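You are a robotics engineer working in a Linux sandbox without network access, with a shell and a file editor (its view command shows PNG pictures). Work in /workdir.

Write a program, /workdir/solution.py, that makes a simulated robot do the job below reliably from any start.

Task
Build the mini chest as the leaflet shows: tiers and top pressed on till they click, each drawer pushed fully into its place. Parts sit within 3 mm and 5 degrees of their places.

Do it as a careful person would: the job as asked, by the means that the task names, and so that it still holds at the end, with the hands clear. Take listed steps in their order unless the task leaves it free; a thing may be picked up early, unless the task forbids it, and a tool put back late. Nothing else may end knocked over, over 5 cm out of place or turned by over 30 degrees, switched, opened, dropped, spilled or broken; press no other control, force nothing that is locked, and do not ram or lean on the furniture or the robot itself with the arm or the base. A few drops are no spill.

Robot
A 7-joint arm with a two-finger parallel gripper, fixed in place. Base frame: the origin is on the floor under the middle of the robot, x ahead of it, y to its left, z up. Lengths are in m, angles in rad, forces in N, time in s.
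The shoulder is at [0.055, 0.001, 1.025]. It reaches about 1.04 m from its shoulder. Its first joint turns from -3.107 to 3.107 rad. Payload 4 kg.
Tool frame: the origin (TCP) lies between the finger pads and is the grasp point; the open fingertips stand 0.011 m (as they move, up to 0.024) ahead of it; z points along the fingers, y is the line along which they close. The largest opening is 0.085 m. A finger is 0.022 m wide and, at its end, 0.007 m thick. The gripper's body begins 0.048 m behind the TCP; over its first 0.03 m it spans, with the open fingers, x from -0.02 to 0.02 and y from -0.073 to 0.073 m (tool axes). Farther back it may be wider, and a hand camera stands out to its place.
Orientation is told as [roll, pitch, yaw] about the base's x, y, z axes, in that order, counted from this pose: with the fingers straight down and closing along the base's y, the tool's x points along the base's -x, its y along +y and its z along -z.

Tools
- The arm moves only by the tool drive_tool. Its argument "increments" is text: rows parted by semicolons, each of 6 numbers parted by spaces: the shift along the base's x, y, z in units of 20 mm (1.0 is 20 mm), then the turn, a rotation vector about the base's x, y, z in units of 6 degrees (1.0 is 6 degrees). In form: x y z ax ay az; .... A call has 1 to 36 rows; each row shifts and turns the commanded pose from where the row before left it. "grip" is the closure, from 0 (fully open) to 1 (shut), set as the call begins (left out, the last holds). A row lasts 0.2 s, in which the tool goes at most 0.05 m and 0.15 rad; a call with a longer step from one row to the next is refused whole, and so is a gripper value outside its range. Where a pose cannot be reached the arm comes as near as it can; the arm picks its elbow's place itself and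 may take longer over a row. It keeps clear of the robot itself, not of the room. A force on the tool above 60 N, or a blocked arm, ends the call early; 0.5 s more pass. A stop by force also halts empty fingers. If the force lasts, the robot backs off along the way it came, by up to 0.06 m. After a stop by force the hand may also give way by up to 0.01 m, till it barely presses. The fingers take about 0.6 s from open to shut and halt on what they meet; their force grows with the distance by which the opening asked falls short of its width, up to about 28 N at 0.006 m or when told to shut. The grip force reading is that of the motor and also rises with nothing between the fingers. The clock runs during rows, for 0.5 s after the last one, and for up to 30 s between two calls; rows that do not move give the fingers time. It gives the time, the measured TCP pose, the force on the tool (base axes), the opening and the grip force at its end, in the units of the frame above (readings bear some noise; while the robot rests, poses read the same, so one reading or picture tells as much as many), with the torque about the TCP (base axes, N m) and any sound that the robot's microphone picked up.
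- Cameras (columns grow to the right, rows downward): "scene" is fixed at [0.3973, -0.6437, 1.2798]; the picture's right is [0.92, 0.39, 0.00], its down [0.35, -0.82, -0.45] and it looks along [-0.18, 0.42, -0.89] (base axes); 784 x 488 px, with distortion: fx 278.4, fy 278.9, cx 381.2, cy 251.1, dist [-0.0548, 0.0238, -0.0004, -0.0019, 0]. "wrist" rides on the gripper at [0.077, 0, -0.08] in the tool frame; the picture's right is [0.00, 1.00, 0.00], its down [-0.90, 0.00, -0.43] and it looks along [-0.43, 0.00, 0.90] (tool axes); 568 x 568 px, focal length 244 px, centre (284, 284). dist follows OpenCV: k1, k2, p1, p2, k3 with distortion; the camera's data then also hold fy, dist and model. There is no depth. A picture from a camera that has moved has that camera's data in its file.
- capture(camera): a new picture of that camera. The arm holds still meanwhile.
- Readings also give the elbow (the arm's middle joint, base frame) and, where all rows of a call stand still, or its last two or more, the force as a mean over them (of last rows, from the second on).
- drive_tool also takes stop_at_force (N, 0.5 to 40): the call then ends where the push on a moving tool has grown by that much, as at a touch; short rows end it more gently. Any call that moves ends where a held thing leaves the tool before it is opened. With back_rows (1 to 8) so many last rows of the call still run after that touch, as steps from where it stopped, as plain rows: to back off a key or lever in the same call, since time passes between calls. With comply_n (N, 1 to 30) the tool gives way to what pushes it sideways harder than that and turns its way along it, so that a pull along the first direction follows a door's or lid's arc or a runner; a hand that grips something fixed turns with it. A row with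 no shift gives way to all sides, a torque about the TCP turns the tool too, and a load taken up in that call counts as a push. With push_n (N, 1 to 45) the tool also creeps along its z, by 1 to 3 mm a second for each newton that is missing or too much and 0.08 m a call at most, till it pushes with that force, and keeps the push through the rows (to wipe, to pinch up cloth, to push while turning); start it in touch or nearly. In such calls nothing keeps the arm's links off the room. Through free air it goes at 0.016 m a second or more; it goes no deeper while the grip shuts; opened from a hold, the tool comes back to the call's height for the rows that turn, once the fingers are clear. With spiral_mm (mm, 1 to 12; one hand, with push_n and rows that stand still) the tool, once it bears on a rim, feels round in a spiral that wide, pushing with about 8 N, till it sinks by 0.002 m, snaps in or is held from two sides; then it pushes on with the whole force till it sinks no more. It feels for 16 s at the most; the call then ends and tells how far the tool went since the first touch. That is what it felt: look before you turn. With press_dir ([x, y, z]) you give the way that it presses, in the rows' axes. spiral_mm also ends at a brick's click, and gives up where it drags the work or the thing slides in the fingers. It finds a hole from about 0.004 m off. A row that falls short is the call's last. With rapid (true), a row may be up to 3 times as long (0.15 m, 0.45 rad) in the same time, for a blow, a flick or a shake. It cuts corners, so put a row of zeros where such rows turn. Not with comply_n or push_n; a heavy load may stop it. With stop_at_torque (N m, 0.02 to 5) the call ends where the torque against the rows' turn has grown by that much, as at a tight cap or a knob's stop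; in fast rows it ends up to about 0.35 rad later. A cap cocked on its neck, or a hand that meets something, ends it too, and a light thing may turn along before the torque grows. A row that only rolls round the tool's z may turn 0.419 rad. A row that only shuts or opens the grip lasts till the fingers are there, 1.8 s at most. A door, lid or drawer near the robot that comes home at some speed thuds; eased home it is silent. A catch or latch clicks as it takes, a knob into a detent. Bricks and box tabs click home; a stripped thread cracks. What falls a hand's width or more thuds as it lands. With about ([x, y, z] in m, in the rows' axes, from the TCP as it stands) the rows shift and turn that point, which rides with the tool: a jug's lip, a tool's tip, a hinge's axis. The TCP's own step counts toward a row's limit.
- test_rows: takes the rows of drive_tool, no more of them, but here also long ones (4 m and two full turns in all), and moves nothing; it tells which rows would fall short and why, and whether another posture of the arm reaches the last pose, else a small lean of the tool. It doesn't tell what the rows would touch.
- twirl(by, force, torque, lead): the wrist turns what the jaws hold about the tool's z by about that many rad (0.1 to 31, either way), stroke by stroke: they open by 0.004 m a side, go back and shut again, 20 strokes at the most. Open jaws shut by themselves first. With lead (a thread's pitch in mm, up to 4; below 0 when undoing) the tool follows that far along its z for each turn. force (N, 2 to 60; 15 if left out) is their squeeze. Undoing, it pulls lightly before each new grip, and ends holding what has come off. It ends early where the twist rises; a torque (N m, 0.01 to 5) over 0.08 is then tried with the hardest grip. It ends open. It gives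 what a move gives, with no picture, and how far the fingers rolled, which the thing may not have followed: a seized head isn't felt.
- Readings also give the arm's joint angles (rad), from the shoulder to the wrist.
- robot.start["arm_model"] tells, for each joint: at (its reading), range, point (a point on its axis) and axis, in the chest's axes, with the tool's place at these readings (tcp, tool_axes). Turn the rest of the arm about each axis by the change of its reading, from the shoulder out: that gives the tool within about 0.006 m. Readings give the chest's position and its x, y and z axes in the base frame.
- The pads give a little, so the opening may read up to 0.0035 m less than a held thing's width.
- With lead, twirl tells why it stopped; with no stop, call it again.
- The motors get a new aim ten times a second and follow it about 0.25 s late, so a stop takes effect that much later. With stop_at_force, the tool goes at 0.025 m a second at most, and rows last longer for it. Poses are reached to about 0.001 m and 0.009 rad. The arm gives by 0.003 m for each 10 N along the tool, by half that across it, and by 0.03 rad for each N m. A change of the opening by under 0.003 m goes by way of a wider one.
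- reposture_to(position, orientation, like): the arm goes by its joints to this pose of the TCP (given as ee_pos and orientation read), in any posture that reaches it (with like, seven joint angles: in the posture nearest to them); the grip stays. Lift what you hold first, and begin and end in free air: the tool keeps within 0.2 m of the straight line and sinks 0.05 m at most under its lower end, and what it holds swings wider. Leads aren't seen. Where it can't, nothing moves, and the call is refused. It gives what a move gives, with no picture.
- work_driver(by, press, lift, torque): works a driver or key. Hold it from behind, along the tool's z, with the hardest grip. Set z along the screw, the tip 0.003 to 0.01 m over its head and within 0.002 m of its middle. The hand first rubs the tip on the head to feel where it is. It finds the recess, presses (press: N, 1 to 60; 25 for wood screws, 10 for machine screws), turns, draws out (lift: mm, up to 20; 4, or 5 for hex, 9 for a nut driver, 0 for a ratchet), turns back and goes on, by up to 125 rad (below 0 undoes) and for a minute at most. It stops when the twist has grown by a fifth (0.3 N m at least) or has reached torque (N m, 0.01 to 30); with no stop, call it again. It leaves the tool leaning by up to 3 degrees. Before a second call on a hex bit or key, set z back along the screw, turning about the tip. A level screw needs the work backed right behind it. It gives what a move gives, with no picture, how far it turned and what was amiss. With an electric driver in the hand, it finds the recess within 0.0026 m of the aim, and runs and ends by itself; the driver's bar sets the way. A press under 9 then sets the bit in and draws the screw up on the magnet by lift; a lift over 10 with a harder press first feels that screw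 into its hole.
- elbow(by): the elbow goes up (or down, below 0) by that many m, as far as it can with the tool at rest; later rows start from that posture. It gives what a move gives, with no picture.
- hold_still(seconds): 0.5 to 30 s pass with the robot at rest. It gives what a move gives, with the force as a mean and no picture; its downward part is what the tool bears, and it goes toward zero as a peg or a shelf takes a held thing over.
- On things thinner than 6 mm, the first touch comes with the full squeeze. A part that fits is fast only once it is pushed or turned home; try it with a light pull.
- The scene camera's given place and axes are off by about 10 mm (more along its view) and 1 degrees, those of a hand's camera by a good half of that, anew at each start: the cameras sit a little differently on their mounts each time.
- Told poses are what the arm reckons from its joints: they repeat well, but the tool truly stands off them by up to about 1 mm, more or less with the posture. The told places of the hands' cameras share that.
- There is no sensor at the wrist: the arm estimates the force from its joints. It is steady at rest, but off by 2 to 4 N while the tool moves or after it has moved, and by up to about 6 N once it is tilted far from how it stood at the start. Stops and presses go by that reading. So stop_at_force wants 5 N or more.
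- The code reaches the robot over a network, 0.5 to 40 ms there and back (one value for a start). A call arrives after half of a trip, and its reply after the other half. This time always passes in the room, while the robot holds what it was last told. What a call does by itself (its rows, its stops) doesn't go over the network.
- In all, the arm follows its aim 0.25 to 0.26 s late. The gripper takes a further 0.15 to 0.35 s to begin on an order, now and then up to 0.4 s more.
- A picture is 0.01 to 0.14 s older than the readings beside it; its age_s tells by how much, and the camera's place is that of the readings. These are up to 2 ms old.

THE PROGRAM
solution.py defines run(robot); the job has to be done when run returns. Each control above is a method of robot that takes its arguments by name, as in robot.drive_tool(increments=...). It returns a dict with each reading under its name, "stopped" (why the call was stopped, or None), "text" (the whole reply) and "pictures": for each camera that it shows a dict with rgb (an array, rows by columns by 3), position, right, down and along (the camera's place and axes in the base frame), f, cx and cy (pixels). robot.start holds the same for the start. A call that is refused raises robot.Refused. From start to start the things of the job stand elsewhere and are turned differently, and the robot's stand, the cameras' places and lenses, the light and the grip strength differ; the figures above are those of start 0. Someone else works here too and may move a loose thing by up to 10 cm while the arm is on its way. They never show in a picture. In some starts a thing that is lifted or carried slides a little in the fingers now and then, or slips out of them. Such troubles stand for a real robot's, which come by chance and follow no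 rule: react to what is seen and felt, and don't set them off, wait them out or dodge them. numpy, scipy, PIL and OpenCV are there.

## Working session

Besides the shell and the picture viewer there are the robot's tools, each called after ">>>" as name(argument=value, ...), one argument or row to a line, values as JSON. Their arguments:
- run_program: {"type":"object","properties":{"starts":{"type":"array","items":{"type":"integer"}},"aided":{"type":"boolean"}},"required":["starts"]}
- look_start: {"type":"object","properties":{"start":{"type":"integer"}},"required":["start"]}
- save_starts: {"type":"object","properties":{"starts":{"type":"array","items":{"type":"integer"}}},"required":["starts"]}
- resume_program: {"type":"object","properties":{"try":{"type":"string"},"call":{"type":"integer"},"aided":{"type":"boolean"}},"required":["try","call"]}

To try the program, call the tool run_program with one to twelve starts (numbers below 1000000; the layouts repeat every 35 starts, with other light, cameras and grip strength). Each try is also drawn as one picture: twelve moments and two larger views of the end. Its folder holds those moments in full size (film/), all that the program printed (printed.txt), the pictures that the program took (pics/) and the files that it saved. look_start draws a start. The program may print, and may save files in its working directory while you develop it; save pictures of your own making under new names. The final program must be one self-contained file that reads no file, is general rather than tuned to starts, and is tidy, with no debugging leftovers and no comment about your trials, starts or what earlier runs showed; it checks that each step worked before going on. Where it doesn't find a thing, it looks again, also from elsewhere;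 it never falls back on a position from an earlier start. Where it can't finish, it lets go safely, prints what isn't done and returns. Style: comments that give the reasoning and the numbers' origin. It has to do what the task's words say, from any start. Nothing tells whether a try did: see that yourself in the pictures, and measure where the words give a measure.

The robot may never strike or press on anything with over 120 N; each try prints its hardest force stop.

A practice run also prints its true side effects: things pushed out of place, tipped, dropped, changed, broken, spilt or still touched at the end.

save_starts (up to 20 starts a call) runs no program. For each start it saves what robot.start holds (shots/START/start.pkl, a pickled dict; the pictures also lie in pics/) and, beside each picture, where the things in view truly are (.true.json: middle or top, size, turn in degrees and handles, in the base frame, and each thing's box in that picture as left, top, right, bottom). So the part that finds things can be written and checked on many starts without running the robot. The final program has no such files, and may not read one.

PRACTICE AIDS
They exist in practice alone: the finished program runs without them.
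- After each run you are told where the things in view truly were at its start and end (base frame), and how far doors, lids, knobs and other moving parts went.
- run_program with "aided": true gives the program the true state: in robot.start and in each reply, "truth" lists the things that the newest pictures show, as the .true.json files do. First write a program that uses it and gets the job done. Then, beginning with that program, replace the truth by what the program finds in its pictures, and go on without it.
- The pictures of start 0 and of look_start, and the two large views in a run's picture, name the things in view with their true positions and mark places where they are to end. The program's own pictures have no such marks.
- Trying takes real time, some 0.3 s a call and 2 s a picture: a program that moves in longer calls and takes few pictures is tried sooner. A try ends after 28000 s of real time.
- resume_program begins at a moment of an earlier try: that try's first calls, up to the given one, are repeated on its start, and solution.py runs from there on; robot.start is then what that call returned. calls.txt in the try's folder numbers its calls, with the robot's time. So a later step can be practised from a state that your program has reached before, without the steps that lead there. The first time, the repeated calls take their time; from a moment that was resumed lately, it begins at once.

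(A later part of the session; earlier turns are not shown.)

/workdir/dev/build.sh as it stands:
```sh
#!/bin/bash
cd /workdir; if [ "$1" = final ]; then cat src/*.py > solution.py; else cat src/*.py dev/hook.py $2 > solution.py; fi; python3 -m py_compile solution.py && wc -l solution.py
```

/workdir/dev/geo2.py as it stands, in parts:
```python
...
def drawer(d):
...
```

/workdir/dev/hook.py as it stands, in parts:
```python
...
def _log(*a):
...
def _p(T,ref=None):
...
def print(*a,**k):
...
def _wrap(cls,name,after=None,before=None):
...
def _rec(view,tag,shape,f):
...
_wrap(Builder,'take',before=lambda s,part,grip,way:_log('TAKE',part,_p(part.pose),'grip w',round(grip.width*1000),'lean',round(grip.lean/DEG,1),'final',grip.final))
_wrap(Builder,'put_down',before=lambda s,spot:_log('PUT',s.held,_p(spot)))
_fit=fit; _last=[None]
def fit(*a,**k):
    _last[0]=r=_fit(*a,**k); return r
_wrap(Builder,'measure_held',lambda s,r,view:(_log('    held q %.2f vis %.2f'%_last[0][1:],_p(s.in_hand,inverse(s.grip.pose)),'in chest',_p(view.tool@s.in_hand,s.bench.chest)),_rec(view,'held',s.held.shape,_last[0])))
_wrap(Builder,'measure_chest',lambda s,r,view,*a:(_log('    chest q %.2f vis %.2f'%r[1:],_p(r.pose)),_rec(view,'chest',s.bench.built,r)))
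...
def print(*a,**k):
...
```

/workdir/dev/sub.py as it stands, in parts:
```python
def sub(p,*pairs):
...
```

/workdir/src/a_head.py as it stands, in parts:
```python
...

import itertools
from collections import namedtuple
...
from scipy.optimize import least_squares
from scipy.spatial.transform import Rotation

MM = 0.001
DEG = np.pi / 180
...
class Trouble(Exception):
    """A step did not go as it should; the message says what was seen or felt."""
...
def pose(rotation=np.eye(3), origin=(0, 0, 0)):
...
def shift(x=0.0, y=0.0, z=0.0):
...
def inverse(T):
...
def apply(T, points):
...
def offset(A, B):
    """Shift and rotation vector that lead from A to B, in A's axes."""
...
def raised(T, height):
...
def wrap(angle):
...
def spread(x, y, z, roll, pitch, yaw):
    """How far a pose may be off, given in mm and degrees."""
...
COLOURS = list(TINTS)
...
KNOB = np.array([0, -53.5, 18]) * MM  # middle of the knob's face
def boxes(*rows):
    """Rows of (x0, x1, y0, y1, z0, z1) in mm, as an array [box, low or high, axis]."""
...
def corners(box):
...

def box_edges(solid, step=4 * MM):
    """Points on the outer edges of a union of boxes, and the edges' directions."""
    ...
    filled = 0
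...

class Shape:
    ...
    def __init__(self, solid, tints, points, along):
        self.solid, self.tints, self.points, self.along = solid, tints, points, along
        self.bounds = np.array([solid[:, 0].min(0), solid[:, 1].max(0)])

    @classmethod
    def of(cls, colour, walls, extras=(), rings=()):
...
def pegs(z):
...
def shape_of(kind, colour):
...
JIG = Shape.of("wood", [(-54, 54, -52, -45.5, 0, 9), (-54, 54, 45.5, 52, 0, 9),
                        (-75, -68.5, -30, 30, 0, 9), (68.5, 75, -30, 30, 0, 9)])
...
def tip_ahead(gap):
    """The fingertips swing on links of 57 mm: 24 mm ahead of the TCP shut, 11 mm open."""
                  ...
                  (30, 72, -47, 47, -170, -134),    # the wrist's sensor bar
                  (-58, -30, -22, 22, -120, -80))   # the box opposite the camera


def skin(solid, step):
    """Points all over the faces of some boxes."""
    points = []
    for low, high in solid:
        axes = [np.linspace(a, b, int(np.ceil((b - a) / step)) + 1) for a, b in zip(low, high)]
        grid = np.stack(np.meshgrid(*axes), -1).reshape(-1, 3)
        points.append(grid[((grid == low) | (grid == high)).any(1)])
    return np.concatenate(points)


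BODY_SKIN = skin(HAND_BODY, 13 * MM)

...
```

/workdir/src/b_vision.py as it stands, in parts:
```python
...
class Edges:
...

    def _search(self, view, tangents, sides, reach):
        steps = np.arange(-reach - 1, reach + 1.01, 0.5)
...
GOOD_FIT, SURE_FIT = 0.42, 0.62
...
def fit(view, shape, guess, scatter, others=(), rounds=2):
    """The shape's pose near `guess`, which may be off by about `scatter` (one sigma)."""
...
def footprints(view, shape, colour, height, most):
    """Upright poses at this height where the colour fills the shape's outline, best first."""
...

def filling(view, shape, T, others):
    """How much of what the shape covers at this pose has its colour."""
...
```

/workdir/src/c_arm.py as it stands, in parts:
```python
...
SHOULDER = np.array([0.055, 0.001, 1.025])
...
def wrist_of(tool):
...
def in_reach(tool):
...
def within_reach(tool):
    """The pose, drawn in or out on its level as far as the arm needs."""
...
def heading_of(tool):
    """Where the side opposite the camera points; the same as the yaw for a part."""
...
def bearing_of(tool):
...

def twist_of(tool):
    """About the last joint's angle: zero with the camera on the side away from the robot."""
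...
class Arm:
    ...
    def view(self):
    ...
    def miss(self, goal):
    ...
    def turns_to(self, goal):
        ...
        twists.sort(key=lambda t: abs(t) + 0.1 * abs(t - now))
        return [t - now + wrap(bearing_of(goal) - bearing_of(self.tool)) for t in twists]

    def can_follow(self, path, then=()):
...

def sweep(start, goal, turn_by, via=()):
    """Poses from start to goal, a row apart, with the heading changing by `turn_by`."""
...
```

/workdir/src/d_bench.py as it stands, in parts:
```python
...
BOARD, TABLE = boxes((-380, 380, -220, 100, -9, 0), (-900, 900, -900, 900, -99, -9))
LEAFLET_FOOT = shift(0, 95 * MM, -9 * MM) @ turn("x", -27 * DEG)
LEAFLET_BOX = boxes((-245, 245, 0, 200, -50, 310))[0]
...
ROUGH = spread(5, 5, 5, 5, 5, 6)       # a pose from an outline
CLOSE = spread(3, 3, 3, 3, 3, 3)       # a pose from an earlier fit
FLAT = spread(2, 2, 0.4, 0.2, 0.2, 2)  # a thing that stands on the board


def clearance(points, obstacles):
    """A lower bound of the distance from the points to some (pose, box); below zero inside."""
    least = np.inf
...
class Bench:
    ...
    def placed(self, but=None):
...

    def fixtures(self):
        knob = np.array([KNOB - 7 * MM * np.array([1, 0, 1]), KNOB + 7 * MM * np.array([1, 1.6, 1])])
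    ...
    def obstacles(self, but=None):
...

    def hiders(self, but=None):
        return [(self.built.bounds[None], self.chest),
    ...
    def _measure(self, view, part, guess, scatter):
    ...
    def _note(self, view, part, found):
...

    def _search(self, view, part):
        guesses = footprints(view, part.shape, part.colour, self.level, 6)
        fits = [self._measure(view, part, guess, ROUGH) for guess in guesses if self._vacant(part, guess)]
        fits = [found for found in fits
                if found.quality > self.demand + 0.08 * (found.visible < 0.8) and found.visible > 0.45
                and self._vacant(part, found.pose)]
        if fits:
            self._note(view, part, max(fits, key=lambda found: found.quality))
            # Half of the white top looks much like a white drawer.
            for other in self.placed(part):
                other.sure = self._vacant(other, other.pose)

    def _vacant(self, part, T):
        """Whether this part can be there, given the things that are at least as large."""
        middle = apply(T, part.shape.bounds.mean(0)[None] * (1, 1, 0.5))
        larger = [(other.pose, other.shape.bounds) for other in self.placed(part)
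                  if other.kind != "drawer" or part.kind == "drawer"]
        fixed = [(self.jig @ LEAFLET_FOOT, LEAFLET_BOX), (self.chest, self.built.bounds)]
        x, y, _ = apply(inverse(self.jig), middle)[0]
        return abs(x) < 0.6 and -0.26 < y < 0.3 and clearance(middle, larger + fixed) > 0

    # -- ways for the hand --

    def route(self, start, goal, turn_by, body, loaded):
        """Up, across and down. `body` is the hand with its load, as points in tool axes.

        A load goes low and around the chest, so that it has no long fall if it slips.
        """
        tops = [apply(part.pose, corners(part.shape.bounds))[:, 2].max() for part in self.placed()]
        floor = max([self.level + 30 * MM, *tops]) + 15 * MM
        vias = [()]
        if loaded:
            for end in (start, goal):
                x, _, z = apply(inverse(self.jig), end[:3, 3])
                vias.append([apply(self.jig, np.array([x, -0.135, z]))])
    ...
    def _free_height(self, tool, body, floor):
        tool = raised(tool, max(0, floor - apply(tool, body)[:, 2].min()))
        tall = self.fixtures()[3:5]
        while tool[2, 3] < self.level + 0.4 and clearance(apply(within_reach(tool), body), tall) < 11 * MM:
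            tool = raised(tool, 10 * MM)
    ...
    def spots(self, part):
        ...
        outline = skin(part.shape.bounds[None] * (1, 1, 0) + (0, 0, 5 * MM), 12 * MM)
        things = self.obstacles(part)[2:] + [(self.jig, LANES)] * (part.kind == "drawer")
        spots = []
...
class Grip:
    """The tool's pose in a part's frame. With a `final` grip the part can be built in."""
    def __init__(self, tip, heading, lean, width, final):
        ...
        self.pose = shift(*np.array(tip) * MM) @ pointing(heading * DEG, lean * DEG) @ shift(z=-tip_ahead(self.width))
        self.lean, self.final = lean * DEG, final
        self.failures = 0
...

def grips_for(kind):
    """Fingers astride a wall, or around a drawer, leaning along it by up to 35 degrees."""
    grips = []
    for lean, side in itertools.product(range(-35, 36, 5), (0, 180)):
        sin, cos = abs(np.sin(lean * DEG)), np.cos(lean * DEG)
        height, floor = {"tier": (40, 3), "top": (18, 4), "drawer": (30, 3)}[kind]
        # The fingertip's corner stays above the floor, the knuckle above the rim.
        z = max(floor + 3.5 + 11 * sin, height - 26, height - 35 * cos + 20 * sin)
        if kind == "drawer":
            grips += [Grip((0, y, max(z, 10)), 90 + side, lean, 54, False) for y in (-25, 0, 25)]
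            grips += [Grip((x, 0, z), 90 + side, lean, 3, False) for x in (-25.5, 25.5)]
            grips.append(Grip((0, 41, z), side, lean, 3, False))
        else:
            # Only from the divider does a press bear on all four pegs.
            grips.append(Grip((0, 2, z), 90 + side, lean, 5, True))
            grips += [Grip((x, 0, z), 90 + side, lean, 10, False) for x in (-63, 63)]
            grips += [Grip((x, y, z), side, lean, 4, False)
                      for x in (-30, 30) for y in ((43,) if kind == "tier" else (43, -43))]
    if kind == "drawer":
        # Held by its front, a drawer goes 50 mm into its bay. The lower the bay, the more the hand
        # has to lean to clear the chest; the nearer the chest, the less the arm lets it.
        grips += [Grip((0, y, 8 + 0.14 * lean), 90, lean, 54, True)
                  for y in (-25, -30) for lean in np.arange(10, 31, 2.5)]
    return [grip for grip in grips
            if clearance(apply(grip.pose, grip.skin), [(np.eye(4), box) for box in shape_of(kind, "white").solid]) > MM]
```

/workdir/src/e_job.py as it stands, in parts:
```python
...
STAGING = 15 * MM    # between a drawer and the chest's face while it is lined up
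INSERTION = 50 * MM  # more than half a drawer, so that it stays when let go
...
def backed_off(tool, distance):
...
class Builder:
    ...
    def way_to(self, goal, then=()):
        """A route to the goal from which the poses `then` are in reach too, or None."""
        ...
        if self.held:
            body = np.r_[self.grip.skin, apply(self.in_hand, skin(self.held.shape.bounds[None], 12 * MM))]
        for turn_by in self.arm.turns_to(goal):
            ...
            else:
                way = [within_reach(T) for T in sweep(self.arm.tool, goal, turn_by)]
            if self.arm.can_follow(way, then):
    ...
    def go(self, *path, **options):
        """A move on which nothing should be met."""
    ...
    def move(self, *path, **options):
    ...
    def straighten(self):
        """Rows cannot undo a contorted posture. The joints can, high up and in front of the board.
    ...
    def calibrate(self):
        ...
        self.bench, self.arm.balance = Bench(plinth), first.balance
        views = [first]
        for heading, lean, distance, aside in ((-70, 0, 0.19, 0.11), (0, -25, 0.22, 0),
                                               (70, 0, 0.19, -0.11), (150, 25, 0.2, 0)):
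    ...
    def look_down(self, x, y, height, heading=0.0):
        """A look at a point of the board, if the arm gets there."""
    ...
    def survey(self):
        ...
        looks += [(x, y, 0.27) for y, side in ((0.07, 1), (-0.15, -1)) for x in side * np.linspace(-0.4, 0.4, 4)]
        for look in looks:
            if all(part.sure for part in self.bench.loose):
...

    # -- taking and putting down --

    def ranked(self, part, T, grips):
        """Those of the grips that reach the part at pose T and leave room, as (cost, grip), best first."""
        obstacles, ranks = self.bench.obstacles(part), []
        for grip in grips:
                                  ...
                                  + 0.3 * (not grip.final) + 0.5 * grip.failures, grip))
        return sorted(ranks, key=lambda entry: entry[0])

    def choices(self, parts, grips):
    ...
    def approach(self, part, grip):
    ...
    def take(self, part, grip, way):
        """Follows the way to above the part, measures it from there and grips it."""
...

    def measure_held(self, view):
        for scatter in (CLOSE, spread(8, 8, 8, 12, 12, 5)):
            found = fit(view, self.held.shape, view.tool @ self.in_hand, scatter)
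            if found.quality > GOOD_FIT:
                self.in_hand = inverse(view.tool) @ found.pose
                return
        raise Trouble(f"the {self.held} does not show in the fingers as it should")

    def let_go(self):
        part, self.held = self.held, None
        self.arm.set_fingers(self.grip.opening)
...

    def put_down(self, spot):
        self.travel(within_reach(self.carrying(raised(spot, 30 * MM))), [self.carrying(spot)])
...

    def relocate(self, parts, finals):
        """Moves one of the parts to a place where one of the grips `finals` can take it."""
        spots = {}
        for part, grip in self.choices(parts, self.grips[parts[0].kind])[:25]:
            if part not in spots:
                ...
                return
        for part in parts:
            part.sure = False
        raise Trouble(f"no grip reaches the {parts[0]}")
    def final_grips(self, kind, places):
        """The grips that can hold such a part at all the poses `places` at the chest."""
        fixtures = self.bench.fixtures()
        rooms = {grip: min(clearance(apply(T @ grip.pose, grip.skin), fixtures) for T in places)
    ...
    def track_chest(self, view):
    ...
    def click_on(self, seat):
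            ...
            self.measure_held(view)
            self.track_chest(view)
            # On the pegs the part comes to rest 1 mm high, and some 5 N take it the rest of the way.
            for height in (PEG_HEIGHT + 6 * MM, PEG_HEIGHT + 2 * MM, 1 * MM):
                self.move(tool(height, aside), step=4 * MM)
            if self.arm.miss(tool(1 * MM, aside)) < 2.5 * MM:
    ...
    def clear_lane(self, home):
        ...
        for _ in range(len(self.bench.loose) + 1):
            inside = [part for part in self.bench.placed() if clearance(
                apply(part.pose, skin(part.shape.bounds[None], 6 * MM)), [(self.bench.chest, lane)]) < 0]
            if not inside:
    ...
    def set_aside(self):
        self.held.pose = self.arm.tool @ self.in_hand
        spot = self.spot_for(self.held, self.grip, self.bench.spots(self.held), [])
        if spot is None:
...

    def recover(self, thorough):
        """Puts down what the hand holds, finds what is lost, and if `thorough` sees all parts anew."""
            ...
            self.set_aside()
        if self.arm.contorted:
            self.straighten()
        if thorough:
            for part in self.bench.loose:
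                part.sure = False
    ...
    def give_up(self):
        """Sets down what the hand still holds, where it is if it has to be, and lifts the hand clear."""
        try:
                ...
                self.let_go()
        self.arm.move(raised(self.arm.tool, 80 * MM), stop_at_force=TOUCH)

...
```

```bash
cd /workdir; cp -r src src_026; cat dev/sub.py; sed -n 366,380p runs/026_start11/log.txt | cut -c1-220; cat dev/x5.py
```

```text
def sub(p,*pairs):
    p='/workdir/src/'+p; s=open(p).read()
    for a,b in pairs:
        if isinstance(a,tuple):
            i=s.index(a[0]); j=s.index(a[1],i); s=s[:i]+b+s[j:]
        else:
            assert s.count(a)==1,(p,a,s.count(a)); s=s.replace(a,b)
    open(p,'w').write(s)
 391.6     held q 0.81 vis 0.87 (-0.2 -11.6 -28.6 | -29.0 -0.5 1.3) in chest (-29.6 -86.7 57.9 | -7.7 0.7 0.6)
 391.6     chest q 0.76 vis 0.40 (0.5 -0.4 2.6 | -1.0 0.1 0.9)
 392.6   move 1 {'step': 0.01} at [ -24.9 -123.2  108.5] err [ 0.1 17.2  0.2] F [-2.9 -3.4 -2.5] gap 0.0543 q [-1.5 -1.2 -1.1 -1.6]   1.6s
 393.3   move 1 {'step': 0.01} at [ -24.2 -123.4  109.4] err [ 0.4 17.   0.9] F [-4.  -0.6 -1.6] gap 0.0543 q [-1.5 -1.2 -1.1 -1.6]   1.4s
 393.3 PRINT left drawer of row 2: the orange drawer does not go into its bay
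 393.3 PUT orange drawer (-150.0 -126.0 0.0 | 0.0 0.0 0.0)
 393.3   test False 1.8s
 393.3   test False 0.5s
 393.3 PRINT left drawer of row 2: the arm finds no way there
 393.3 PUT orange drawer (-150.0 -126.0 0.0 | 0.0 0.0 0.0)
 393.3   test False 1.8s
 393.3   test False 0.4s
 393.3 PRINT left drawer of row 2: the arm finds no way there
 393.3 PUT orange drawer (-150.0 -126.0 0.0 | 0.0 0.0 0.0)
 393.3   test False 1.8s
def run(robot):
    Arm.move=_mv
    robot.start["pictures"]=robot.capture(camera="wrist")["pictures"]; arm=Arm(robot); f=open('x.txt','w')
    def say(t): _print(t,np.round(arm.reading['joint angles'],2),np.round(arm.tool[:3,3],3),arm.reading['time'],arm.reading['stopped'],file=f); f.flush()
    say('start'); bearing=bearing_of(arm.tool); q0=list(arm.reading['joint angles'])
    for lean,r in ((40,.45),(50,.48),(30,.42)):
        free=shift(*SHOULDER[:2],.729+.35)@turn('z',bearing)@shift(r)
        tool=arm.tool; tw=twist_of(tool)
        up=within_reach(raised(tool,free[2,3]-tool[2,3]))
        out=free@turn('y',-lean*DEG)@pointing(np.pi+tw)
        arm.move(up,out); say('leaned %d miss %.3f'%(lean,arm.miss(out))); q1=list(arm.reading['joint angles'])
        for k in range(3):
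            try: arm.reposture(free@pointing(np.pi,-lean*DEG)); say('ok'); break
            except robot.Refused as e: _print('refused',e,file=f)
        o=Rotation.from_matrix((out@FINGERS_DOWN)[:3,:3]).as_euler('xyz')
        try: arm.reading=robot.reposture_to(position=out[:3,3].tolist(),orientation=o.tolist(),like=q1); arm.aim=arm.tool; say('back')
        except robot.Refused as e: _print('refused back',e,file=f)
    arm.reading=robot.elbow(by=.3); arm.aim=arm.tool; say('elbow')
    f.close()
```

```bash
cd /workdir; cat > dev/e30.py <<'E'
import sys; sys.path.insert(0,'dev')
from sub import sub
sub('b_vision.py',
('def filling(view, shape, T, others):', '''ANY_TURNS = Rotation.random(5000, random_state=0).as_matrix()  # some 10 degrees apart


def silhouettes(view, shape, colour, most):
    """For each patch of the colour, poses any way up in which the shape has that patch's outline.

    An outline is told by how far it extends in each of 24 directions.
    """
    ways = np.array([np.cos(np.arange(0, 360, 15) * DEG), np.sin(np.arange(0, 360, 15) * DEG)])
    middle = shape.bounds.mean(0)
    tips = np.concatenate([corners(box) for box in shape.solid])
    tips = (tips[ConvexHull(tips).vertices] - middle) @ ANY_TURNS.transpose(0, 2, 1)
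    mask = ((view.shares[..., COLOURS.index(colour)] > 0.4) & (view.covered == 0)).astype(np.uint8)
    mask = cv2.morphologyEx(mask, cv2.MORPH_OPEN, np.ones((3, 3)))
    for contour in cv2.findContours(mask, cv2.RETR_EXTERNAL, cv2.CHAIN_APPROX_SIMPLE)[0]:
        if cv2.contourArea(contour) < 400:  # a drawer's end from 0.45 m
            continue
        seen = ((contour[:, 0] - view.centre) / view.focus @ ways).max(0)
        ray, depth = np.tile([0.0, 0.0, 1.0], (len(tips), 1)), np.full((len(tips), 1), 0.4)
        for _ in range(5):
            local = tips + (ray * depth)[:, None]
            extent = (local[..., :2] / local[..., 2:] @ ways).max(1)
            ray[:, :2] += 2 * (seen - extent) @ ways.T / len(seen)
            depth = np.clip(depth * extent.mean(1, keepdims=True) / seen.mean(), 0.1, 1)
        order, poses = np.argsort((seen - extent).std(1)), []
        while len(poses) < most:
            best = order[0]
            poses.append(view.camera @ pose(ANY_TURNS[best], ray[best] * depth[best]) @ shift(*-middle))
            # The trace of one turn against another is 1 + 2 cos(the angle between them).
            order = order[(ANY_TURNS[order] * ANY_TURNS[best]).sum((1, 2)) < 1 + 2 * np.cos(20 * DEG)]
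        yield poses


def filling(view, shape, T, others):'''))
sub('a_head.py',('from scipy.spatial.transform','from scipy.spatial import ConvexHull\nfrom scipy.spatial.transform'),
('''        self.bounds = np.array([solid[:, 0].min(0), solid[:, 1].max(0)])
''','''        self.bounds = np.array([solid[:, 0].min(0), solid[:, 1].max(0)])
        self.skin = skin(self.bounds[None], 8 * MM)
'''),
(('def skin(solid, step):','BODY_SKIN ='),''),
('def box_edges(','''def skin(solid, step):
    """Points all over the faces of some boxes."""
    points = []
    for low, high in solid:
        axes = [np.linspace(a, b, int(np.ceil((b - a) / step)) + 1) for a, b in zip(low, high)]
        grid = np.stack(np.meshgrid(*axes), -1).reshape(-1, 3)
        points.append(grid[((grid == low) | (grid == high)).any(1)])
    return np.concatenate(points)


def box_edges('''),
('''  # the box opposite the camera


BODY''','''  # the box opposite the camera
BODY'''))
sub('c_arm.py',
('t - now + wrap(bearing_of(goal) - bearing_of(self.tool)) for','t - now + bearing_of(goal) - bearing_of(self.tool) for'),
('def sweep(start, goal','''def arc(start, goal):
    """Points between two poses that lead around the robot, not over it."""
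    ends = [(np.hypot(x, y), np.arctan2(y, x), z) for x, y, z in (start[:3, 3] - SHOULDER, goal[:3, 3] - SHOULDER)]
    return [SHOULDER + (radius * np.cos(bearing), radius * np.sin(bearing), z)
            for radius, bearing, z in np.linspace(*ends, 10)[1:-1]]


def sweep(start, goal'''),
('def twist_of(tool):','''def tilt_of(T):
    """The angle between a pose's z and the vertical, be it up or down."""
    return np.arccos(min(abs(T[2, 2]), 1))


def twist_of(tool):'''))
sub('d_bench.py',
(('    def fixtures(self):','    def hiders('),'''    def ground(self):
        return [(self.jig, BOARD), (self.jig, TABLE)]

    def tall(self):
        return [(self.jig @ LEAFLET_FOOT, LEAFLET_BOX), (self.chest, self.built.bounds)]

    def fixtures(self):
        """The leaflet, the jig, and the chest with its pegs and knobs."""
        top = self.built.bounds[1, 2] / MM
        chest = boxes((-68, 68, -45, 45, 0, min(top, self.height / MM)), *pegs(top - 6))
        knob = boxes((-7, 7, 0, 11, -7, 7))[0] + KNOB
        return [(self.jig @ LEAFLET_FOOT, LEAFLET_BOX), (self.jig, JIG.bounds), *[(self.chest, box) for box in chest],
                *[(self.chest @ home, knob) for _, home in self.drawers]]

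    def things(self, but=None):
        return self.fixtures() + [(part.pose, part.shape.bounds) for part in self.placed(but)]

'''),
(('    def _search(self','    # -- ways'),'''    def _search(self, view, part):
        self._adopt(view, part, footprints(view, part.shape, part.colour, self.level, 6))
        if not part.sure and part.pose is not None:
            # A part that has fallen may lie any way up, and on anything.
            for guesses in silhouettes(view, part.shape, part.colour, 40):
                fits = [fit(view, part.shape, guess, TUMBLED, self.hiders(part))
                        for guess in guesses if self._possible(part, guess, 30 * MM)]
                self._adopt(view, part, [found.pose for found in sorted(fits, key=lambda found: -found.quality)[:3]])

    def _adopt(self, view, part, guesses):
        fits = [self._measure(view, part, guess, ROUGH) for guess in guesses if self._possible(part, guess)]
        fits = [found for found in fits
                if found.quality > self.demand + 0.08 * (found.visible < 0.8) and found.visible > 0.45
                and self._possible(part, found.pose)]
        if fits:
            self._note(view, part, max(fits, key=lambda found: found.quality))
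            # Half of the white top looks much like a white drawer.
            for other in self.placed(part):
                other.sure = self._possible(other, other.pose)

    def _possible(self, part, T, slack=10 * MM):
        """Whether this part can be there: resting on something, and not inside what is at least as large."""
        core = apply(T, np.array([[0, 0, 8 * MM]]))
        x, y, _ = apply(inverse(self.jig), core)[0]
        larger = [(other.pose, other.shape.bounds) for other in self.placed(part)
                  if other.kind != "drawer" or part.kind == "drawer"]
        if not (abs(x) < 0.6 and -0.26 < y < 0.3 and clearance(core, larger + self.tall()) > 0):
            return False
        beneath = [(other.pose, other.shape.bounds) for other in self.loose if other is not part and other.pose is not None]
        points = apply(T, part.shape.skin)
        return points[:, 2].min() > self.level + BOARD[0, 2] - slack \\
            and clearance(points, self.ground() + self.fixtures() + beneath) < slack

'''),
('''CLOSE = spread(3, 3, 3, 3, 3, 3)       # a pose from an earlier fit
FLAT = spread(2, 2, 0.4, 0.2, 0.2, 2)  # a thing that stands on the board''',
'''TUMBLED = spread(6, 6, 6, 9, 9, 9)     # the same, where any side may be up
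CLOSE = spread(3, 3, 3, 3, 3, 3)       # a pose from an earlier fit
FLAT = spread(2, 2, 0.4, 0.2, 0.2, 2)  # a thing that stands on the board'''),
('''        tall = self.fixtures()[3:5]
''',''),
('body), tall) < 11','body), self.tall()) < 11'),
('self.obstacles(part)[2:] +','self.things(part) +'),
(('def grips_for(kind):','\0'),'') if 0 else ('        self.lean, self.final = lean * DEG, final','        self.lean, self.final = lean * DEG, final'),
)
s=open('src/d_bench.py').read()
s=s[:s.index('def grips_for(kind):')]+'''def grips_for(kind):
    """Fingers astride a wall or around a drawer, leaning along it, and as deep as they go.

    A strong lean serves to reach far out, and to turn a fallen part upright.
    """
    walls = [(np.eye(4), box) for box in shape_of(kind, "white").solid]
    height, floor = {"tier": (40, 3), "top": (18, 4), "drawer": (30, 3)}[kind]
    if kind == "drawer":
        holds = [(0, y, 90, 54, False) for y in (-25, 0, 25)] + [(x, 0, 90, 3, False) for x in (-25.5, 25.5)]
        holds += [(x, 41, 0, 3, False) for x in (-10, 0, 10)]
    else:
        # Only from the divider does a press bear on all four pegs.
        holds = [(0, 2, 90, 5, True)] + [(x, 0, 90, 10, False) for x in (-63, 63)]
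        holds += [(x, y, 0, 4, False) for x in (-30, 30) for y in ((43,) if kind == "tier" else (43, -43))]
    grips = []
    for (x, y, heading, width, final), lean, side in itertools.product(holds, range(-60, 61, 5), (0, 180)):
        # The fingertip's lower corner stays clear of the floor, and 9 mm or more below the rim.
        corner = 11 * abs(np.sin(lean * DEG))
        for z in np.arange(max(floor + 3.5 + corner, height - 26 + 6 * (width == 54)), height - 9 + corner):
            grip = Grip((x, y, z), heading + side, lean, width, final and abs(lean) <= 35)
            if clearance(apply(grip.pose, grip.skin), walls) > 2 * MM:
                grips.append(grip)
                break
    if kind == "drawer":
        # Held by its front, a drawer goes 50 mm into its bay. The lower the bay, the more the hand
        # has to lean to clear the chest; the nearer the chest, the less the arm lets it.
        grips += [Grip((0, y, 8 + 0.14 * lean), 90, lean, 54, True)
                  for y in (-25, -30) for lean in np.arange(10, 31, 2.5)]
    return grips
'''
s=s.replace('height - 26 + 6 * (width == 54))','height - 26)')
open('src/d_bench.py','w').write(s)
sub('e_job.py',
('apply(self.in_hand, skin(self.held.shape.bounds[None], 12 * MM))]','apply(self.in_hand, self.held.shape.skin)]'),
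('sweep(self.arm.tool, goal, turn_by)]','sweep(self.arm.tool, goal, turn_by, arc(self.arm.tool, goal))]'),
('''        views = [first]
''','''        if self.arm.contorted:
            self.straighten()
        views = [first]
'''),
(('        for look in looks:','    # -- taking'),'''        while not all(part.sure for part in self.bench.loose):
            if not looks:
                # In poor light even a true fit may fall short.
                self.bench.demand = max(self.bench.demand - 0.05, GOOD_FIT + 0.05)
                return
            self.look_down(*looks.pop(0))

'''),
(('        obstacles, ranks = self.bench.obstacles(part), []','        return sorted(ranks'),'''        things, ranks = self.bench.things(part), []
        for grip in grips:
            tool = T @ grip.pose
            if in_reach(tool) and tool[2, 2] < -np.cos(65 * DEG):
                hand = apply(tool, grip.skin)
                room = clearance(hand, things)
                if room > 3 * MM and clearance(hand, self.bench.ground()) > MM:
                    stretch = max(0, np.linalg.norm(wrist_of(tool)) - 0.675)
                    strain = max(0, abs(twist_of(tool)) - 150 * DEG)
                    lean = max(abs(grip.lean), np.arccos(min(-tool[2, 2], 1)))
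                    ranks.append((lean + 10 * stretch + strain + 50 * max(0, 10 * MM - room)
                                  + 0.3 * (not grip.final) + 0.5 * grip.failures, grip))
'''),
(('    def measure_held(self','    def let_go'),'''    def measure_held(self, view):
        """A small slide in the fingers is allowed for; after a large one the part has to be taken anew."""
        fits = [fit(view, self.held.shape, view.tool @ self.in_hand, scatter) for scatter in (CLOSE, TUMBLED)]
        found = max(fits, key=lambda found: found.quality)
        slide = offset(view.tool, found.pose @ self.grip.pose)
        if found.quality < GOOD_FIT or np.linalg.norm(slide[:3]) > 9 * MM or np.linalg.norm(slide[3:]) > 6 * DEG:
            raise Trouble(f"the {self.held} does not sit in the fingers as it was taken")
        self.in_hand = inverse(view.tool) @ found.pose

'''),
(('    def put_down(self','    def relocate'),'''    def put_down(self, spots):
        """Sets the held part down on the first spot that the arm gets to; failing that, right below."""
        for spot in spots:
            tool = spot @ self.grip.pose
            way = self.way_to(within_reach(raised(tool, 45 * MM)), [tool])
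            if way:
                self.go(*way, rest=2)
                break
        else:
            tool = raised(self.arm.tool, self.bench.level - (self.arm.tool @ inverse(self.grip.pose))[2, 3])
        # A part that has swung in the fingers touches early, and a second push settles it.
        for _ in range(2):
            if self.arm.miss(tool) > 3 * MM:
                self.move(raised(tool, -0.5 * MM), stop_at_force=6)
        part = self.let_go()
        part.pose, part.sure, part.sharpness = tool @ inverse(self.grip.pose), True, 0.0
        self.go(backed_off(self.arm.tool, 45 * MM))

    def spots_for(self, part, grip, spots, finals):
        """A few spots, well apart, where this grip can leave the part and one of `finals` take it."""
        def handy(spot, grips):
            grips = [grip for grip in grips if abs(twist_of(spot @ grip.pose)) < 165 * DEG]
            return any(self.ranked(part, spot, [grip]) for grip in grips)

        chosen = []
        for spot in spots:
            if all(np.linalg.norm(offset(other, spot) * (1, 1, 0, 0, 0, 0.08)) > 0.1 for other in chosen) \\
                    and handy(spot, [grip]) and (not finals or handy(spot, finals)):
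                chosen.append(spot)
                if len(chosen) == 4:
                    break
        return chosen

'''),
(('        spots = {}\n','        for part in parts:\n            part.sure = False'),'''        free = {part: self.bench.spots(part) for part in parts if part.sure}
        for part, grip in self.choices(parts, self.grips[parts[0].kind])[:25]:
            spots = self.spots_for(part, grip, free[part], finals)
            way = spots and self.approach(part, grip)
            if way:
                self.take(part, grip, way)
                self.put_down(spots)
                return
'''),
('fixtures = self.bench.fixtures()','fixtures = self.bench.ground() + self.bench.fixtures()'),
('''clearance(
                apply(part.pose, skin(part.shape.bounds[None], 6 * MM)), [(self.bench.chest, lane)]) < 0]''','''
                      if clearance(apply(part.pose, part.shape.skin), [(self.bench.chest, lane)]) < 0]'''),
('in self.bench.placed() if \n','in self.bench.placed()\n'),
('''            self.track_chest(view)
            for gap in (9, 6, 3):''','''            self.track_chest(view)
            if not self.arm.can_follow([tool(STAGING)], [tool(-INSERTION)]):
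                raise Trouble(f"the arm cannot line the {self.held} up with its bay")
            for gap in (9, 6, 3):'''),
(('        spot = self.spot_for(self.held','    def recover'),'''        self.put_down(self.spots_for(self.held, self.grip, self.bench.spots(self.held), []))

'''),
(('        """Sets down what the hand still holds','        self.arm.move(raised(self.arm.tool, 80'),'''        """Sets down what the hand still holds, and lifts the hand clear."""
        with contextlib.suppress(Trouble, self.robot.Refused):
            if self.held:
                self.set_aside()
        with contextlib.suppress(Trouble, self.robot.Refused):
            if self.held:
                self.put_down([])
'''),
)
sub('a_head.py',('import itertools','import contextlib\nimport itertools'))
sub('c_arm.py',(('def tilt_of(T):','def twist_of'),''))
s=open('dev/hook.py').read()
s=s.replace("before=lambda s,spot:_log('PUT',s.held,_p(spot))","before=lambda s,spots:_log('PUT',s.held,[_p(x) for x in spots])")
s=s.replace("""_wrap(Builder,'measure_held',lambda s,r,view:(_log('    held q %.2f vis %.2f'%_last[0][1:],_p(s.in_hand,inverse(s.grip.pose)),'in chest',_p(view.tool@s.in_hand,s.bench.chest)),_rec(view,'held',s.held.shape,_last[0])))""",
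"""_mh=Builder.measure_held
def _h(s,view):
    _all.clear()
    try: _mh(s,view)
    finally:
        f=max(_all,key=lambda f:f.quality); _log('    held q %.2f vis %.2f'%f[1:],_p(inverse(view.tool)@f.pose,inverse(s.grip.pose)),'in chest',_p(f.pose,s.bench.chest),['%.2f'%x.quality for x in _all]); _rec(view,'held',s.held.shape,f)
Builder.measure_held=_h""").replace("_last[0]=r=_fit(*a,**k); return r","r=_fit(*a,**k); _all.append(r); return r").replace("_last=[None]","_all=[]")
open('dev/hook.py','w').write(s)
E
python3 dev/e30.py && dev/build.sh dev && export OMP_NUM_THREADS=1 && cat > dev/t21.py <<'E'
exec(open('/workdir/dev/util.py').read())
for k in ('tier','top','drawer'):
    t=time.time(); G=grips_for(k); print(k,len(G),'%.1fs'%(time.time()-t))
    rows={}
    for g in G:
        tip=(g.pose@shift(z=tip_ahead(g.width)))[:3,3]*1000
        if heading_of(g.pose)<91*DEG and heading_of(g.pose)>-1*DEG and g.lean>=0 or (k=='tier' and abs(tip[0])<1 and abs(heading_of(g.pose)-np.pi/2)<.1): rows.setdefault((round(tip[0]),round(tip[1]),round(g.width*1000)),[]).append('%d:%.0f'%(round(g.lean/DEG),tip[2]))
    for r,v in rows.items(): print('  ',r,' '.join(v))
E
python3 dev/t21.py
```

```text
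1694 solution.py
tier 234 2.9s
   (0, 2, 5) -55:38 -50:34 -45:30 -40:27 -35:24 -30:16 -25:14 -20:14 -15:14 -10:14 -5:14 0:14 5:14 10:14 15:14 20:14 25:14 30:16 35:24 40:27 45:30 50:34 55:38
   (-63, 0, 10) 0:14 5:14 10:14 15:14 20:14 25:14 30:20 35:23 40:27 45:30 50:34 55:38
   (63, 0, 10) 0:14 5:14 10:14 15:14 20:14 25:14 30:20 35:23 40:27 45:30 50:34 55:38
   (-30, 43, 4) 0:14 5:14 10:14 15:18 20:21 25:23 30:26 35:26 40:29 45:34 50:37 55:40
   (30, 43, 4) 0:14 5:14 10:14 15:14 20:15 25:17 30:18 35:23 40:26 45:32 50:35 55:37 60:39
top 338 0.3s
   (0, 2, 5) 0:7 5:8 10:9 15:10 20:11 25:12 30:13 35:14 40:15 45:15 50:16 55:17
   (-63, 0, 10) 0:8 5:8 10:9 15:10 20:11 25:12 30:13 35:14 40:15 45:15 50:16 55:17
   (63, 0, 10) 0:8 5:8 10:9 15:10 20:11 25:12 30:13 35:14 40:15 45:15 50:16 55:17
   (-30, 43, 4) 0:8 5:8 10:9 15:10 20:11 25:12 30:13 35:14 40:15 45:15 50:16 55:17 60:17
   (-30, -43, 4) 0:8 5:8 10:9 15:10 20:11 25:12 30:13 35:14 40:15 45:15 50:16 55:17 60:17
   (30, 43, 4) 0:8 5:8 10:9 15:10 20:11 25:12 30:13 35:14 40:15 45:15 50:16 55:17 60:17
   (30, -43, 4) 0:8 5:8 10:9 15:10 20:11 25:12 30:13 35:14 40:15 45:15 50:16 55:17 60:17
drawer 358 1.9s
   (0, -25, 54) 0:6 5:7 10:8 15:9 20:10 25:11 30:12 35:13 40:14 45:14 50:15 55:16 60:16 10:9 12:10 15:10 18:10 20:11 22:11 25:12 28:12 30:12
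   (0, 0, 54) 0:6 5:7 10:8 15:9 20:10 25:11 30:12 35:13 40:14 45:14 50:15 55:16 60:16
   (0, 25, 54) 0:6 5:7 10:8 15:9 20:10 25:11 30:12 35:13 40:14 45:14 50:15 55:18 60:22
   (-26, 0, 3) 0:6 5:7 10:8 15:9 20:10 25:11 30:12 35:14 40:17 45:20 50:24 55:28
   (26, 0, 3) 0:6 5:7 10:8 15:9 20:10 25:11 30:12 35:14 40:17 45:20 50:24 55:28
   (-10, 41, 3) 0:6 5:19
   (0, 41, 3) 0:6 5:7 10:8 15:9 20:10 25:11 30:16 35:18 40:21 45:22 50:28
   (10, 41, 3) 0:6 5:7 10:8 15:9 20:10 25:11 30:12 35:14 40:14 45:16 50:20 55:23 60:26
   (0, -30, 54) 10:9 12:10 15:10 18:10 20:11 22:11 25:12 28:12 30:12
```

>>> run_program(
  starts=[9,17,19,11,0,22],
)

```text
start 9: the program ran to its end; ended at 428 s after 250 calls; force stops 0; side effects: none; picture: runs/027_start9/film.png
truly, at the start (base frame, m): little yellow drawer middle [0.272, -0.807, 0.744], turned 163.0 degrees; little white drawer middle [0.453, -0.262, 0.744], turned -127.0 degrees; little orange drawer middle [0.377, -0.392, 0.744], turned -1.0 degrees; little yellow drawer middle [0.527, -0.159, 0.744], turned -45.0 degrees; little white drawer middle [-0.007, -0.651, 0.742], turned -75.0 degrees; little orange drawer middle [0.087, -0.742, 0.742], turned -106.0 degrees; purple drawer tier middle [0.185, -0.536, 0.752], turned -27.0 degrees; teal drawer tier middle [0.622, -0.264, 0.752], turned -32.0 degrees; pink drawer tier middle [0.31, -0.645, 0.752], turned -135.0 degrees; trinket top middle [0.543, -0.38, 0.738], turned -45.0 degrees; blue project board middle [0.378, -0.47, 0.729], turned -135.0 degrees; drawer plinth middle [0.421, -0.512, 0.739], turned -135.0 degrees
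truly, at the end (base frame, m): little yellow drawer middle [0.273, -0.807, 0.744], turned 163.0 degrees; little white drawer middle [-0.007, -0.651, 0.742], turned -75.0 degrees; little orange drawer middle [0.087, -0.742, 0.742], turned -107.0 degrees; purple drawer tier middle [0.421, -0.513, 0.766], turned -135.0 degrees; teal drawer tier middle [0.421, -0.513, 0.806], turned -135.0 degrees; pink drawer tier middle [0.421, -0.513, 0.846], turned -135.0 degrees; trinket top middle [0.421, -0.513, 0.872], turned 45.0 degrees; drawer plinth middle [0.421, -0.513, 0.739], turned -135.0 degrees; blue project board middle [0.378, -0.47, 0.729], turned -135.0 degrees; mini chest leaflet middle [0.575, -0.669, 0.853], turned -133.0 degrees
right drawer of row 1: the white drawer does not sit in the fingers as it was taken
left drawer of row 2: the orange drawer slipped out of the fingers
right drawer of row 2: no grip reaches the yellow drawer
right drawer of row 2: no grip reaches the yellow drawer
right drawer of row 2: no grip reaches the yellow drawer
right drawer of row 2: no grip reaches the yellow drawer
right drawer of row 2: no grip reaches the yellow drawer
right drawer of row 2: no grip reaches the yellow drawer
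right drawer of row 2: no grip reaches the yellow drawer
right drawer of row 2: no grip reaches the yellow drawer
right drawer of row 2: no grip reaches the yellow drawer
right drawer of row 2: no grip reaches the yellow drawer
right drawer of row 2: no grip reaches the yellow drawer
right drawer of row 2: no grip reaches the yellow drawer
Not done: right drawer of row 2, left drawer of row 3, right drawer of row 3, last check
joints 4 0

start 17: the program ran to its end; ended at 597 s after 354 calls; force stops 0; side effects: none; picture: runs/027_start17/film.png
truly, at the start (base frame, m): little yellow drawer middle [0.171, -0.792, 0.744], turned 130.0 degrees; little white drawer middle [0.377, -0.211, 0.744], turned -151.0 degrees; little orange drawer middle [0.285, -0.337, 0.744], turned -81.0 degrees; little yellow drawer middle [0.442, -0.142, 0.744], turned -126.0 degrees; little white drawer middle [0.002, -0.593, 0.744], turned 151.0 degrees; little orange drawer middle [0.082, -0.653, 0.744], turned -63.0 degrees; purple drawer tier middle [0.141, -0.49, 0.752], turned 139.0 degrees; teal drawer tier middle [0.656, -0.305, 0.752], turned 147.0 degrees; pink drawer tier middle [0.275, -0.609, 0.752], turned -135.0 degrees; trinket top middle [0.509, -0.375, 0.738], turned -45.0 degrees; blue project board middle [0.343, -0.435, 0.729], turned -135.0 degrees; drawer plinth middle [0.386, -0.477, 0.739], turned -135.0 degrees; mini chest leaflet middle [0.527, -0.649, 0.853], turned -137.0 degrees
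truly, at the end (base frame, m): little yellow drawer middle [0.359, -0.494, 0.801], turned -135.0 degrees; little white drawer middle [0.359, -0.494, 0.761], turned -135.0 degrees; little orange drawer middle [0.403, -0.452, 0.801], turned -135.0 degrees; little yellow drawer middle [0.402, -0.451, 0.761], turned -135.0 degrees; little white drawer middle [0.402, -0.452, 0.842], turned -135.0 degrees; little orange drawer middle [0.359, -0.494, 0.842], turned -135.0 degrees; purple drawer tier middle [0.386, -0.478, 0.766], turned -135.0 degrees; teal drawer tier middle [0.386, -0.478, 0.806], turned -135.0 degrees; pink drawer tier middle [0.386, -0.478, 0.846], turned -135.0 degrees; trinket top middle [0.386, -0.478, 0.872], turned 45.0 degrees; blue project board middle [0.343, -0.435, 0.729], turned -135.0 degrees; drawer plinth middle [0.386, -0.478, 0.739], turned -135.0 degrees; mini chest leaflet middle [0.527, -0.649, 0.853], turned -137.0 degrees
purple tier: the purple tier does not sit in the fingers as it was taken
top: the white top slipped out of the fingers
left drawer of row 2: the orange drawer lies otherwise than it seemed
The chest is built.
joints 4 0

start 19: the program ran to its end; ended at 493 s after 312 calls; force stops 0; side effects: none; picture: runs/027_start19/film.png
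truly, at the start (base frame, m): little yellow drawer middle [0.684, 0.284, 0.741], turned -94.0 degrees; little white drawer middle [0.263, 0.318, 0.744], turned 113.0 degrees; little orange drawer middle [0.05, 0.629, 0.744], turned 45.0 degrees; little yellow drawer middle [-0.04, 0.595, 0.744], turned -45.0 degrees; little white drawer middle [0.507, 0.032, 0.74], turned 113.0 degrees; little orange drawer middle [0.569, 0.127, 0.742], turned -137.0 degrees; purple drawer tier middle [0.366, 0.243, 0.752], turned -45.0 degrees; teal drawer tier middle [0.173, 0.75, 0.752], turned -115.0 degrees; pink drawer tier middle [0.468, 0.345, 0.752], turned -45.0 degrees; trinket top middle [0.174, 0.426, 0.738], turned 148.0 degrees
truly, at the end (base frame, m): little yellow drawer middle [0.31, 0.472, 0.761], turned -44.0 degrees; little white drawer middle [0.353, 0.43, 0.761], turned -45.0 degrees; little orange drawer middle [0.353, 0.43, 0.842], turned -45.0 degrees; little yellow drawer middle [0.353, 0.43, 0.801], turned -45.0 degrees; little white drawer middle [0.311, 0.472, 0.842], turned -45.0 degrees; little orange drawer middle [0.31, 0.473, 0.801], turned -45.0 degrees; purple drawer tier middle [0.337, 0.456, 0.766], turned -45.0 degrees; teal drawer tier middle [0.337, 0.456, 0.806], turned -45.0 degrees; pink drawer tier middle [0.337, 0.456, 0.846], turned -45.0 degrees; trinket top middle [0.337, 0.456, 0.872], turned -45.0 degrees; blue project board middle [0.293, 0.414, 0.729], turned -45.0 degrees; drawer plinth middle [0.337, 0.456, 0.739], turned -45.0 degrees; mini chest leaflet middle [0.511, 0.613, 0.853], turned -43.0 degrees
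top: the white top slipped out of the fingers
The chest is built.
joints 4 0

start 11: the program ran to its end; ended at 650 s after 380 calls; force stops 0; side effects: none; picture: runs/027_start11/film.png
truly, at the start (base frame, m): little yellow drawer middle [0.653, -0.471, 0.741], turned 54.0 degrees; little white drawer middle [0.41, 0.023, 0.744], turned 148.0 degrees; little orange drawer middle [0.489, 0.237, 0.744], turned 155.0 degrees; little yellow drawer middle [0.332, 0.238, 0.743], turned -2.0 degrees; little white drawer middle [0.362, -0.439, 0.744], turned 37.0 degrees; little orange drawer middle [0.51, -0.385, 0.744], turned 11.0 degrees; purple drawer tier middle [0.405, -0.196, 0.752], turned 21.0 degrees; teal drawer tier middle [0.68, 0.251, 0.75], turned -6.0 degrees; pink drawer tier middle [0.575, -0.237, 0.752], turned -90.0 degrees; trinket top middle [0.575, 0.095, 0.738], turned 0.0 degrees; drawer plinth middle [0.56, -0.065, 0.739], turned -90.0 degrees; blue project board middle [0.5, -0.065, 0.729], turned -90.0 degrees; mini chest leaflet middle [0.791, -0.082, 0.853], turned -92.0 degrees
truly, at the end (base frame, m): little yellow drawer middle [0.554, -0.095, 0.801], turned -90.0 degrees; little white drawer middle [0.553, -0.095, 0.761], turned -90.0 degrees; little orange drawer middle [0.554, -0.034, 0.801], turned -90.0 degrees; little yellow drawer middle [0.554, -0.035, 0.761], turned -90.0 degrees; little white drawer middle [0.554, -0.035, 0.842], turned -90.0 degrees; little orange drawer middle [0.554, -0.095, 0.842], turned -90.0 degrees; purple drawer tier middle [0.561, -0.065, 0.766], turned -90.0 degrees; teal drawer tier middle [0.561, -0.065, 0.806], turned -90.0 degrees; pink drawer tier middle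 [0.561, -0.065, 0.846], turned -90.0 degrees; trinket top middle [0.561, -0.065, 0.872], turned -90.0 degrees; blue project board middle [0.5, -0.065, 0.729], turned -90.0 degrees; drawer plinth middle [0.561, -0.065, 0.739], turned -90.0 degrees; mini chest leaflet middle [0.791, -0.082, 0.853], turned -92.0 degrees
left drawer of row 1: the yellow drawer lies otherwise than it seemed
left drawer of row 2: the orange drawer does not sit in the fingers as it was taken
right drawer of row 2: the yellow drawer slipped out of the fingers
The chest is built.
joints 4 0

start 0: the program ran to its end; ended at 502 s after 308 calls; force stops 0; side effects: none; picture: runs/027_start0/film.png
truly, at the start (base frame, m): little yellow drawer middle [0.238, -0.79, 0.744], turned -52.0 degrees; little white drawer middle [0.353, -0.395, 0.744], turned -57.0 degrees; little orange drawer middle [0.59, -0.248, 0.744], turned -25.0 degrees; little yellow drawer middle [0.488, -0.172, 0.744], turned 70.0 degrees; little white drawer middle [-0.005, -0.667, 0.741], turned -90.0 degrees; little orange drawer middle [0.102, -0.634, 0.744], turned -136.0 degrees; purple drawer tier middle [0.164, -0.526, 0.752], turned -132.0 degrees; teal drawer tier middle [0.719, -0.38, 0.75], turned -86.0 degrees; pink drawer tier middle [0.31, -0.645, 0.752], turned -135.0 degrees; trinket top middle [0.545, -0.41, 0.738], turned -45.0 degrees; hand vacuum middle [-0.453, -0.452, 0.976], turned -37.0 degrees
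truly, at the end (base frame, m): little yellow drawer middle [0.396, -0.529, 0.801], turned -135.0 degrees; little white drawer middle [0.396, -0.529, 0.761], turned -135.0 degrees; little orange drawer middle [0.438, -0.486, 0.801], turned -135.0 degrees; little yellow drawer middle [0.438, -0.486, 0.761], turned -135.0 degrees; little white drawer middle [0.438, -0.486, 0.842], turned -135.0 degrees; little orange drawer middle [0.395, -0.529, 0.842], turned -135.0 degrees; purple drawer tier middle [0.422, -0.513, 0.766], turned -135.0 degrees; teal drawer tier middle [0.422, -0.513, 0.806], turned -135.0 degrees; pink drawer tier middle [0.422, -0.513, 0.846], turned -135.0 degrees; trinket top middle [0.422, -0.513, 0.872], turned 45.0 degrees; blue project board middle [0.379, -0.47, 0.729], turned -135.0 degrees; drawer plinth middle [0.422, -0.513, 0.739], turned -135.0 degrees; mini chest leaflet middle [0.56, -0.682, 0.853], turned -137.0 degrees
The chest is built.
joints 4 0

start 22: the program ran to its end; ended at 721 s after 460 calls; force stops 0; side effects: none; picture: runs/027_start22/film.png
truly, at the start (base frame, m): little yellow drawer middle [0.26, -0.76, 0.742], turned -22.0 degrees; little white drawer middle [0.393, -0.258, 0.744], turned -138.0 degrees; little orange drawer middle [0.521, -0.208, 0.744], turned -44.0 degrees; little yellow drawer middle [0.493, -0.08, 0.744], turned -139.0 degrees; little white drawer middle [-0.004, -0.573, 0.743], turned 116.0 degrees; little orange drawer middle [0.097, -0.473, 0.744], turned -44.0 degrees; purple drawer tier middle [0.252, -0.371, 0.752], turned -121.0 degrees; teal drawer tier middle [0.66, -0.245, 0.752], turned -135.0 degrees; pink drawer tier middle [0.308, -0.56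, 0.752], turned -40.0 degrees; trinket top middle [0.544, -0.339, 0.738], turned -45.0 degrees; blue project board middle [0.378, -0.4, 0.729], turned -135.0 degrees; drawer plinth middle [0.421, -0.442, 0.739], turned -135.0 degrees; mini chest leaflet middle [0.568, -0.622, 0.853], turned -138.0 degrees
truly, at the end (base frame, m): little yellow drawer middle [0.394, -0.458, 0.801], turned -135.0 degrees; little white drawer middle [0.437, -0.416, 0.842], turned -135.0 degrees; little orange drawer middle [0.437, -0.416, 0.801], turned -135.0 degrees; little yellow drawer middle [0.436, -0.416, 0.761], turned -135.0 degrees; little white drawer middle [0.394, -0.458, 0.761], turned -135.0 degrees; little orange drawer middle [0.394, -0.458, 0.842], turned -135.0 degrees; purple drawer tier middle [0.42, -0.442, 0.766], turned -135.0 degrees; teal drawer tier middle [0.42, -0.442, 0.806], turned -135.0 degrees; pink drawer tier middle [0.42, -0.442, 0.846], turned -135.0 degrees; trinket top middle [0.42, -0.442, 0.872], turned 45.0 degrees; blue project board middle [0.378, -0.4, 0.729], turned -135.0 degrees; drawer plinth middle [0.42, -0.442, 0.739], turned -135.0 degrees; mini chest leaflet middle [0.568, -0.622, 0.853], turned -138.0 degrees
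left drawer of row 1: the yellow drawer does not sit in the fingers as it was taken
left drawer of row 1: a move fell short (None)
left drawer of row 1: the yellow drawer slipped out of the fingers
left drawer of row 1: the white drawer lies otherwise than it seemed
right drawer of row 2: the fingers met something on the way to the yellow drawer
right drawer of row 3: the orange drawer does not go into its bay
right drawer of row 3: the orange drawer slipped out of the fingers
The chest is built.
joints 4 0
```

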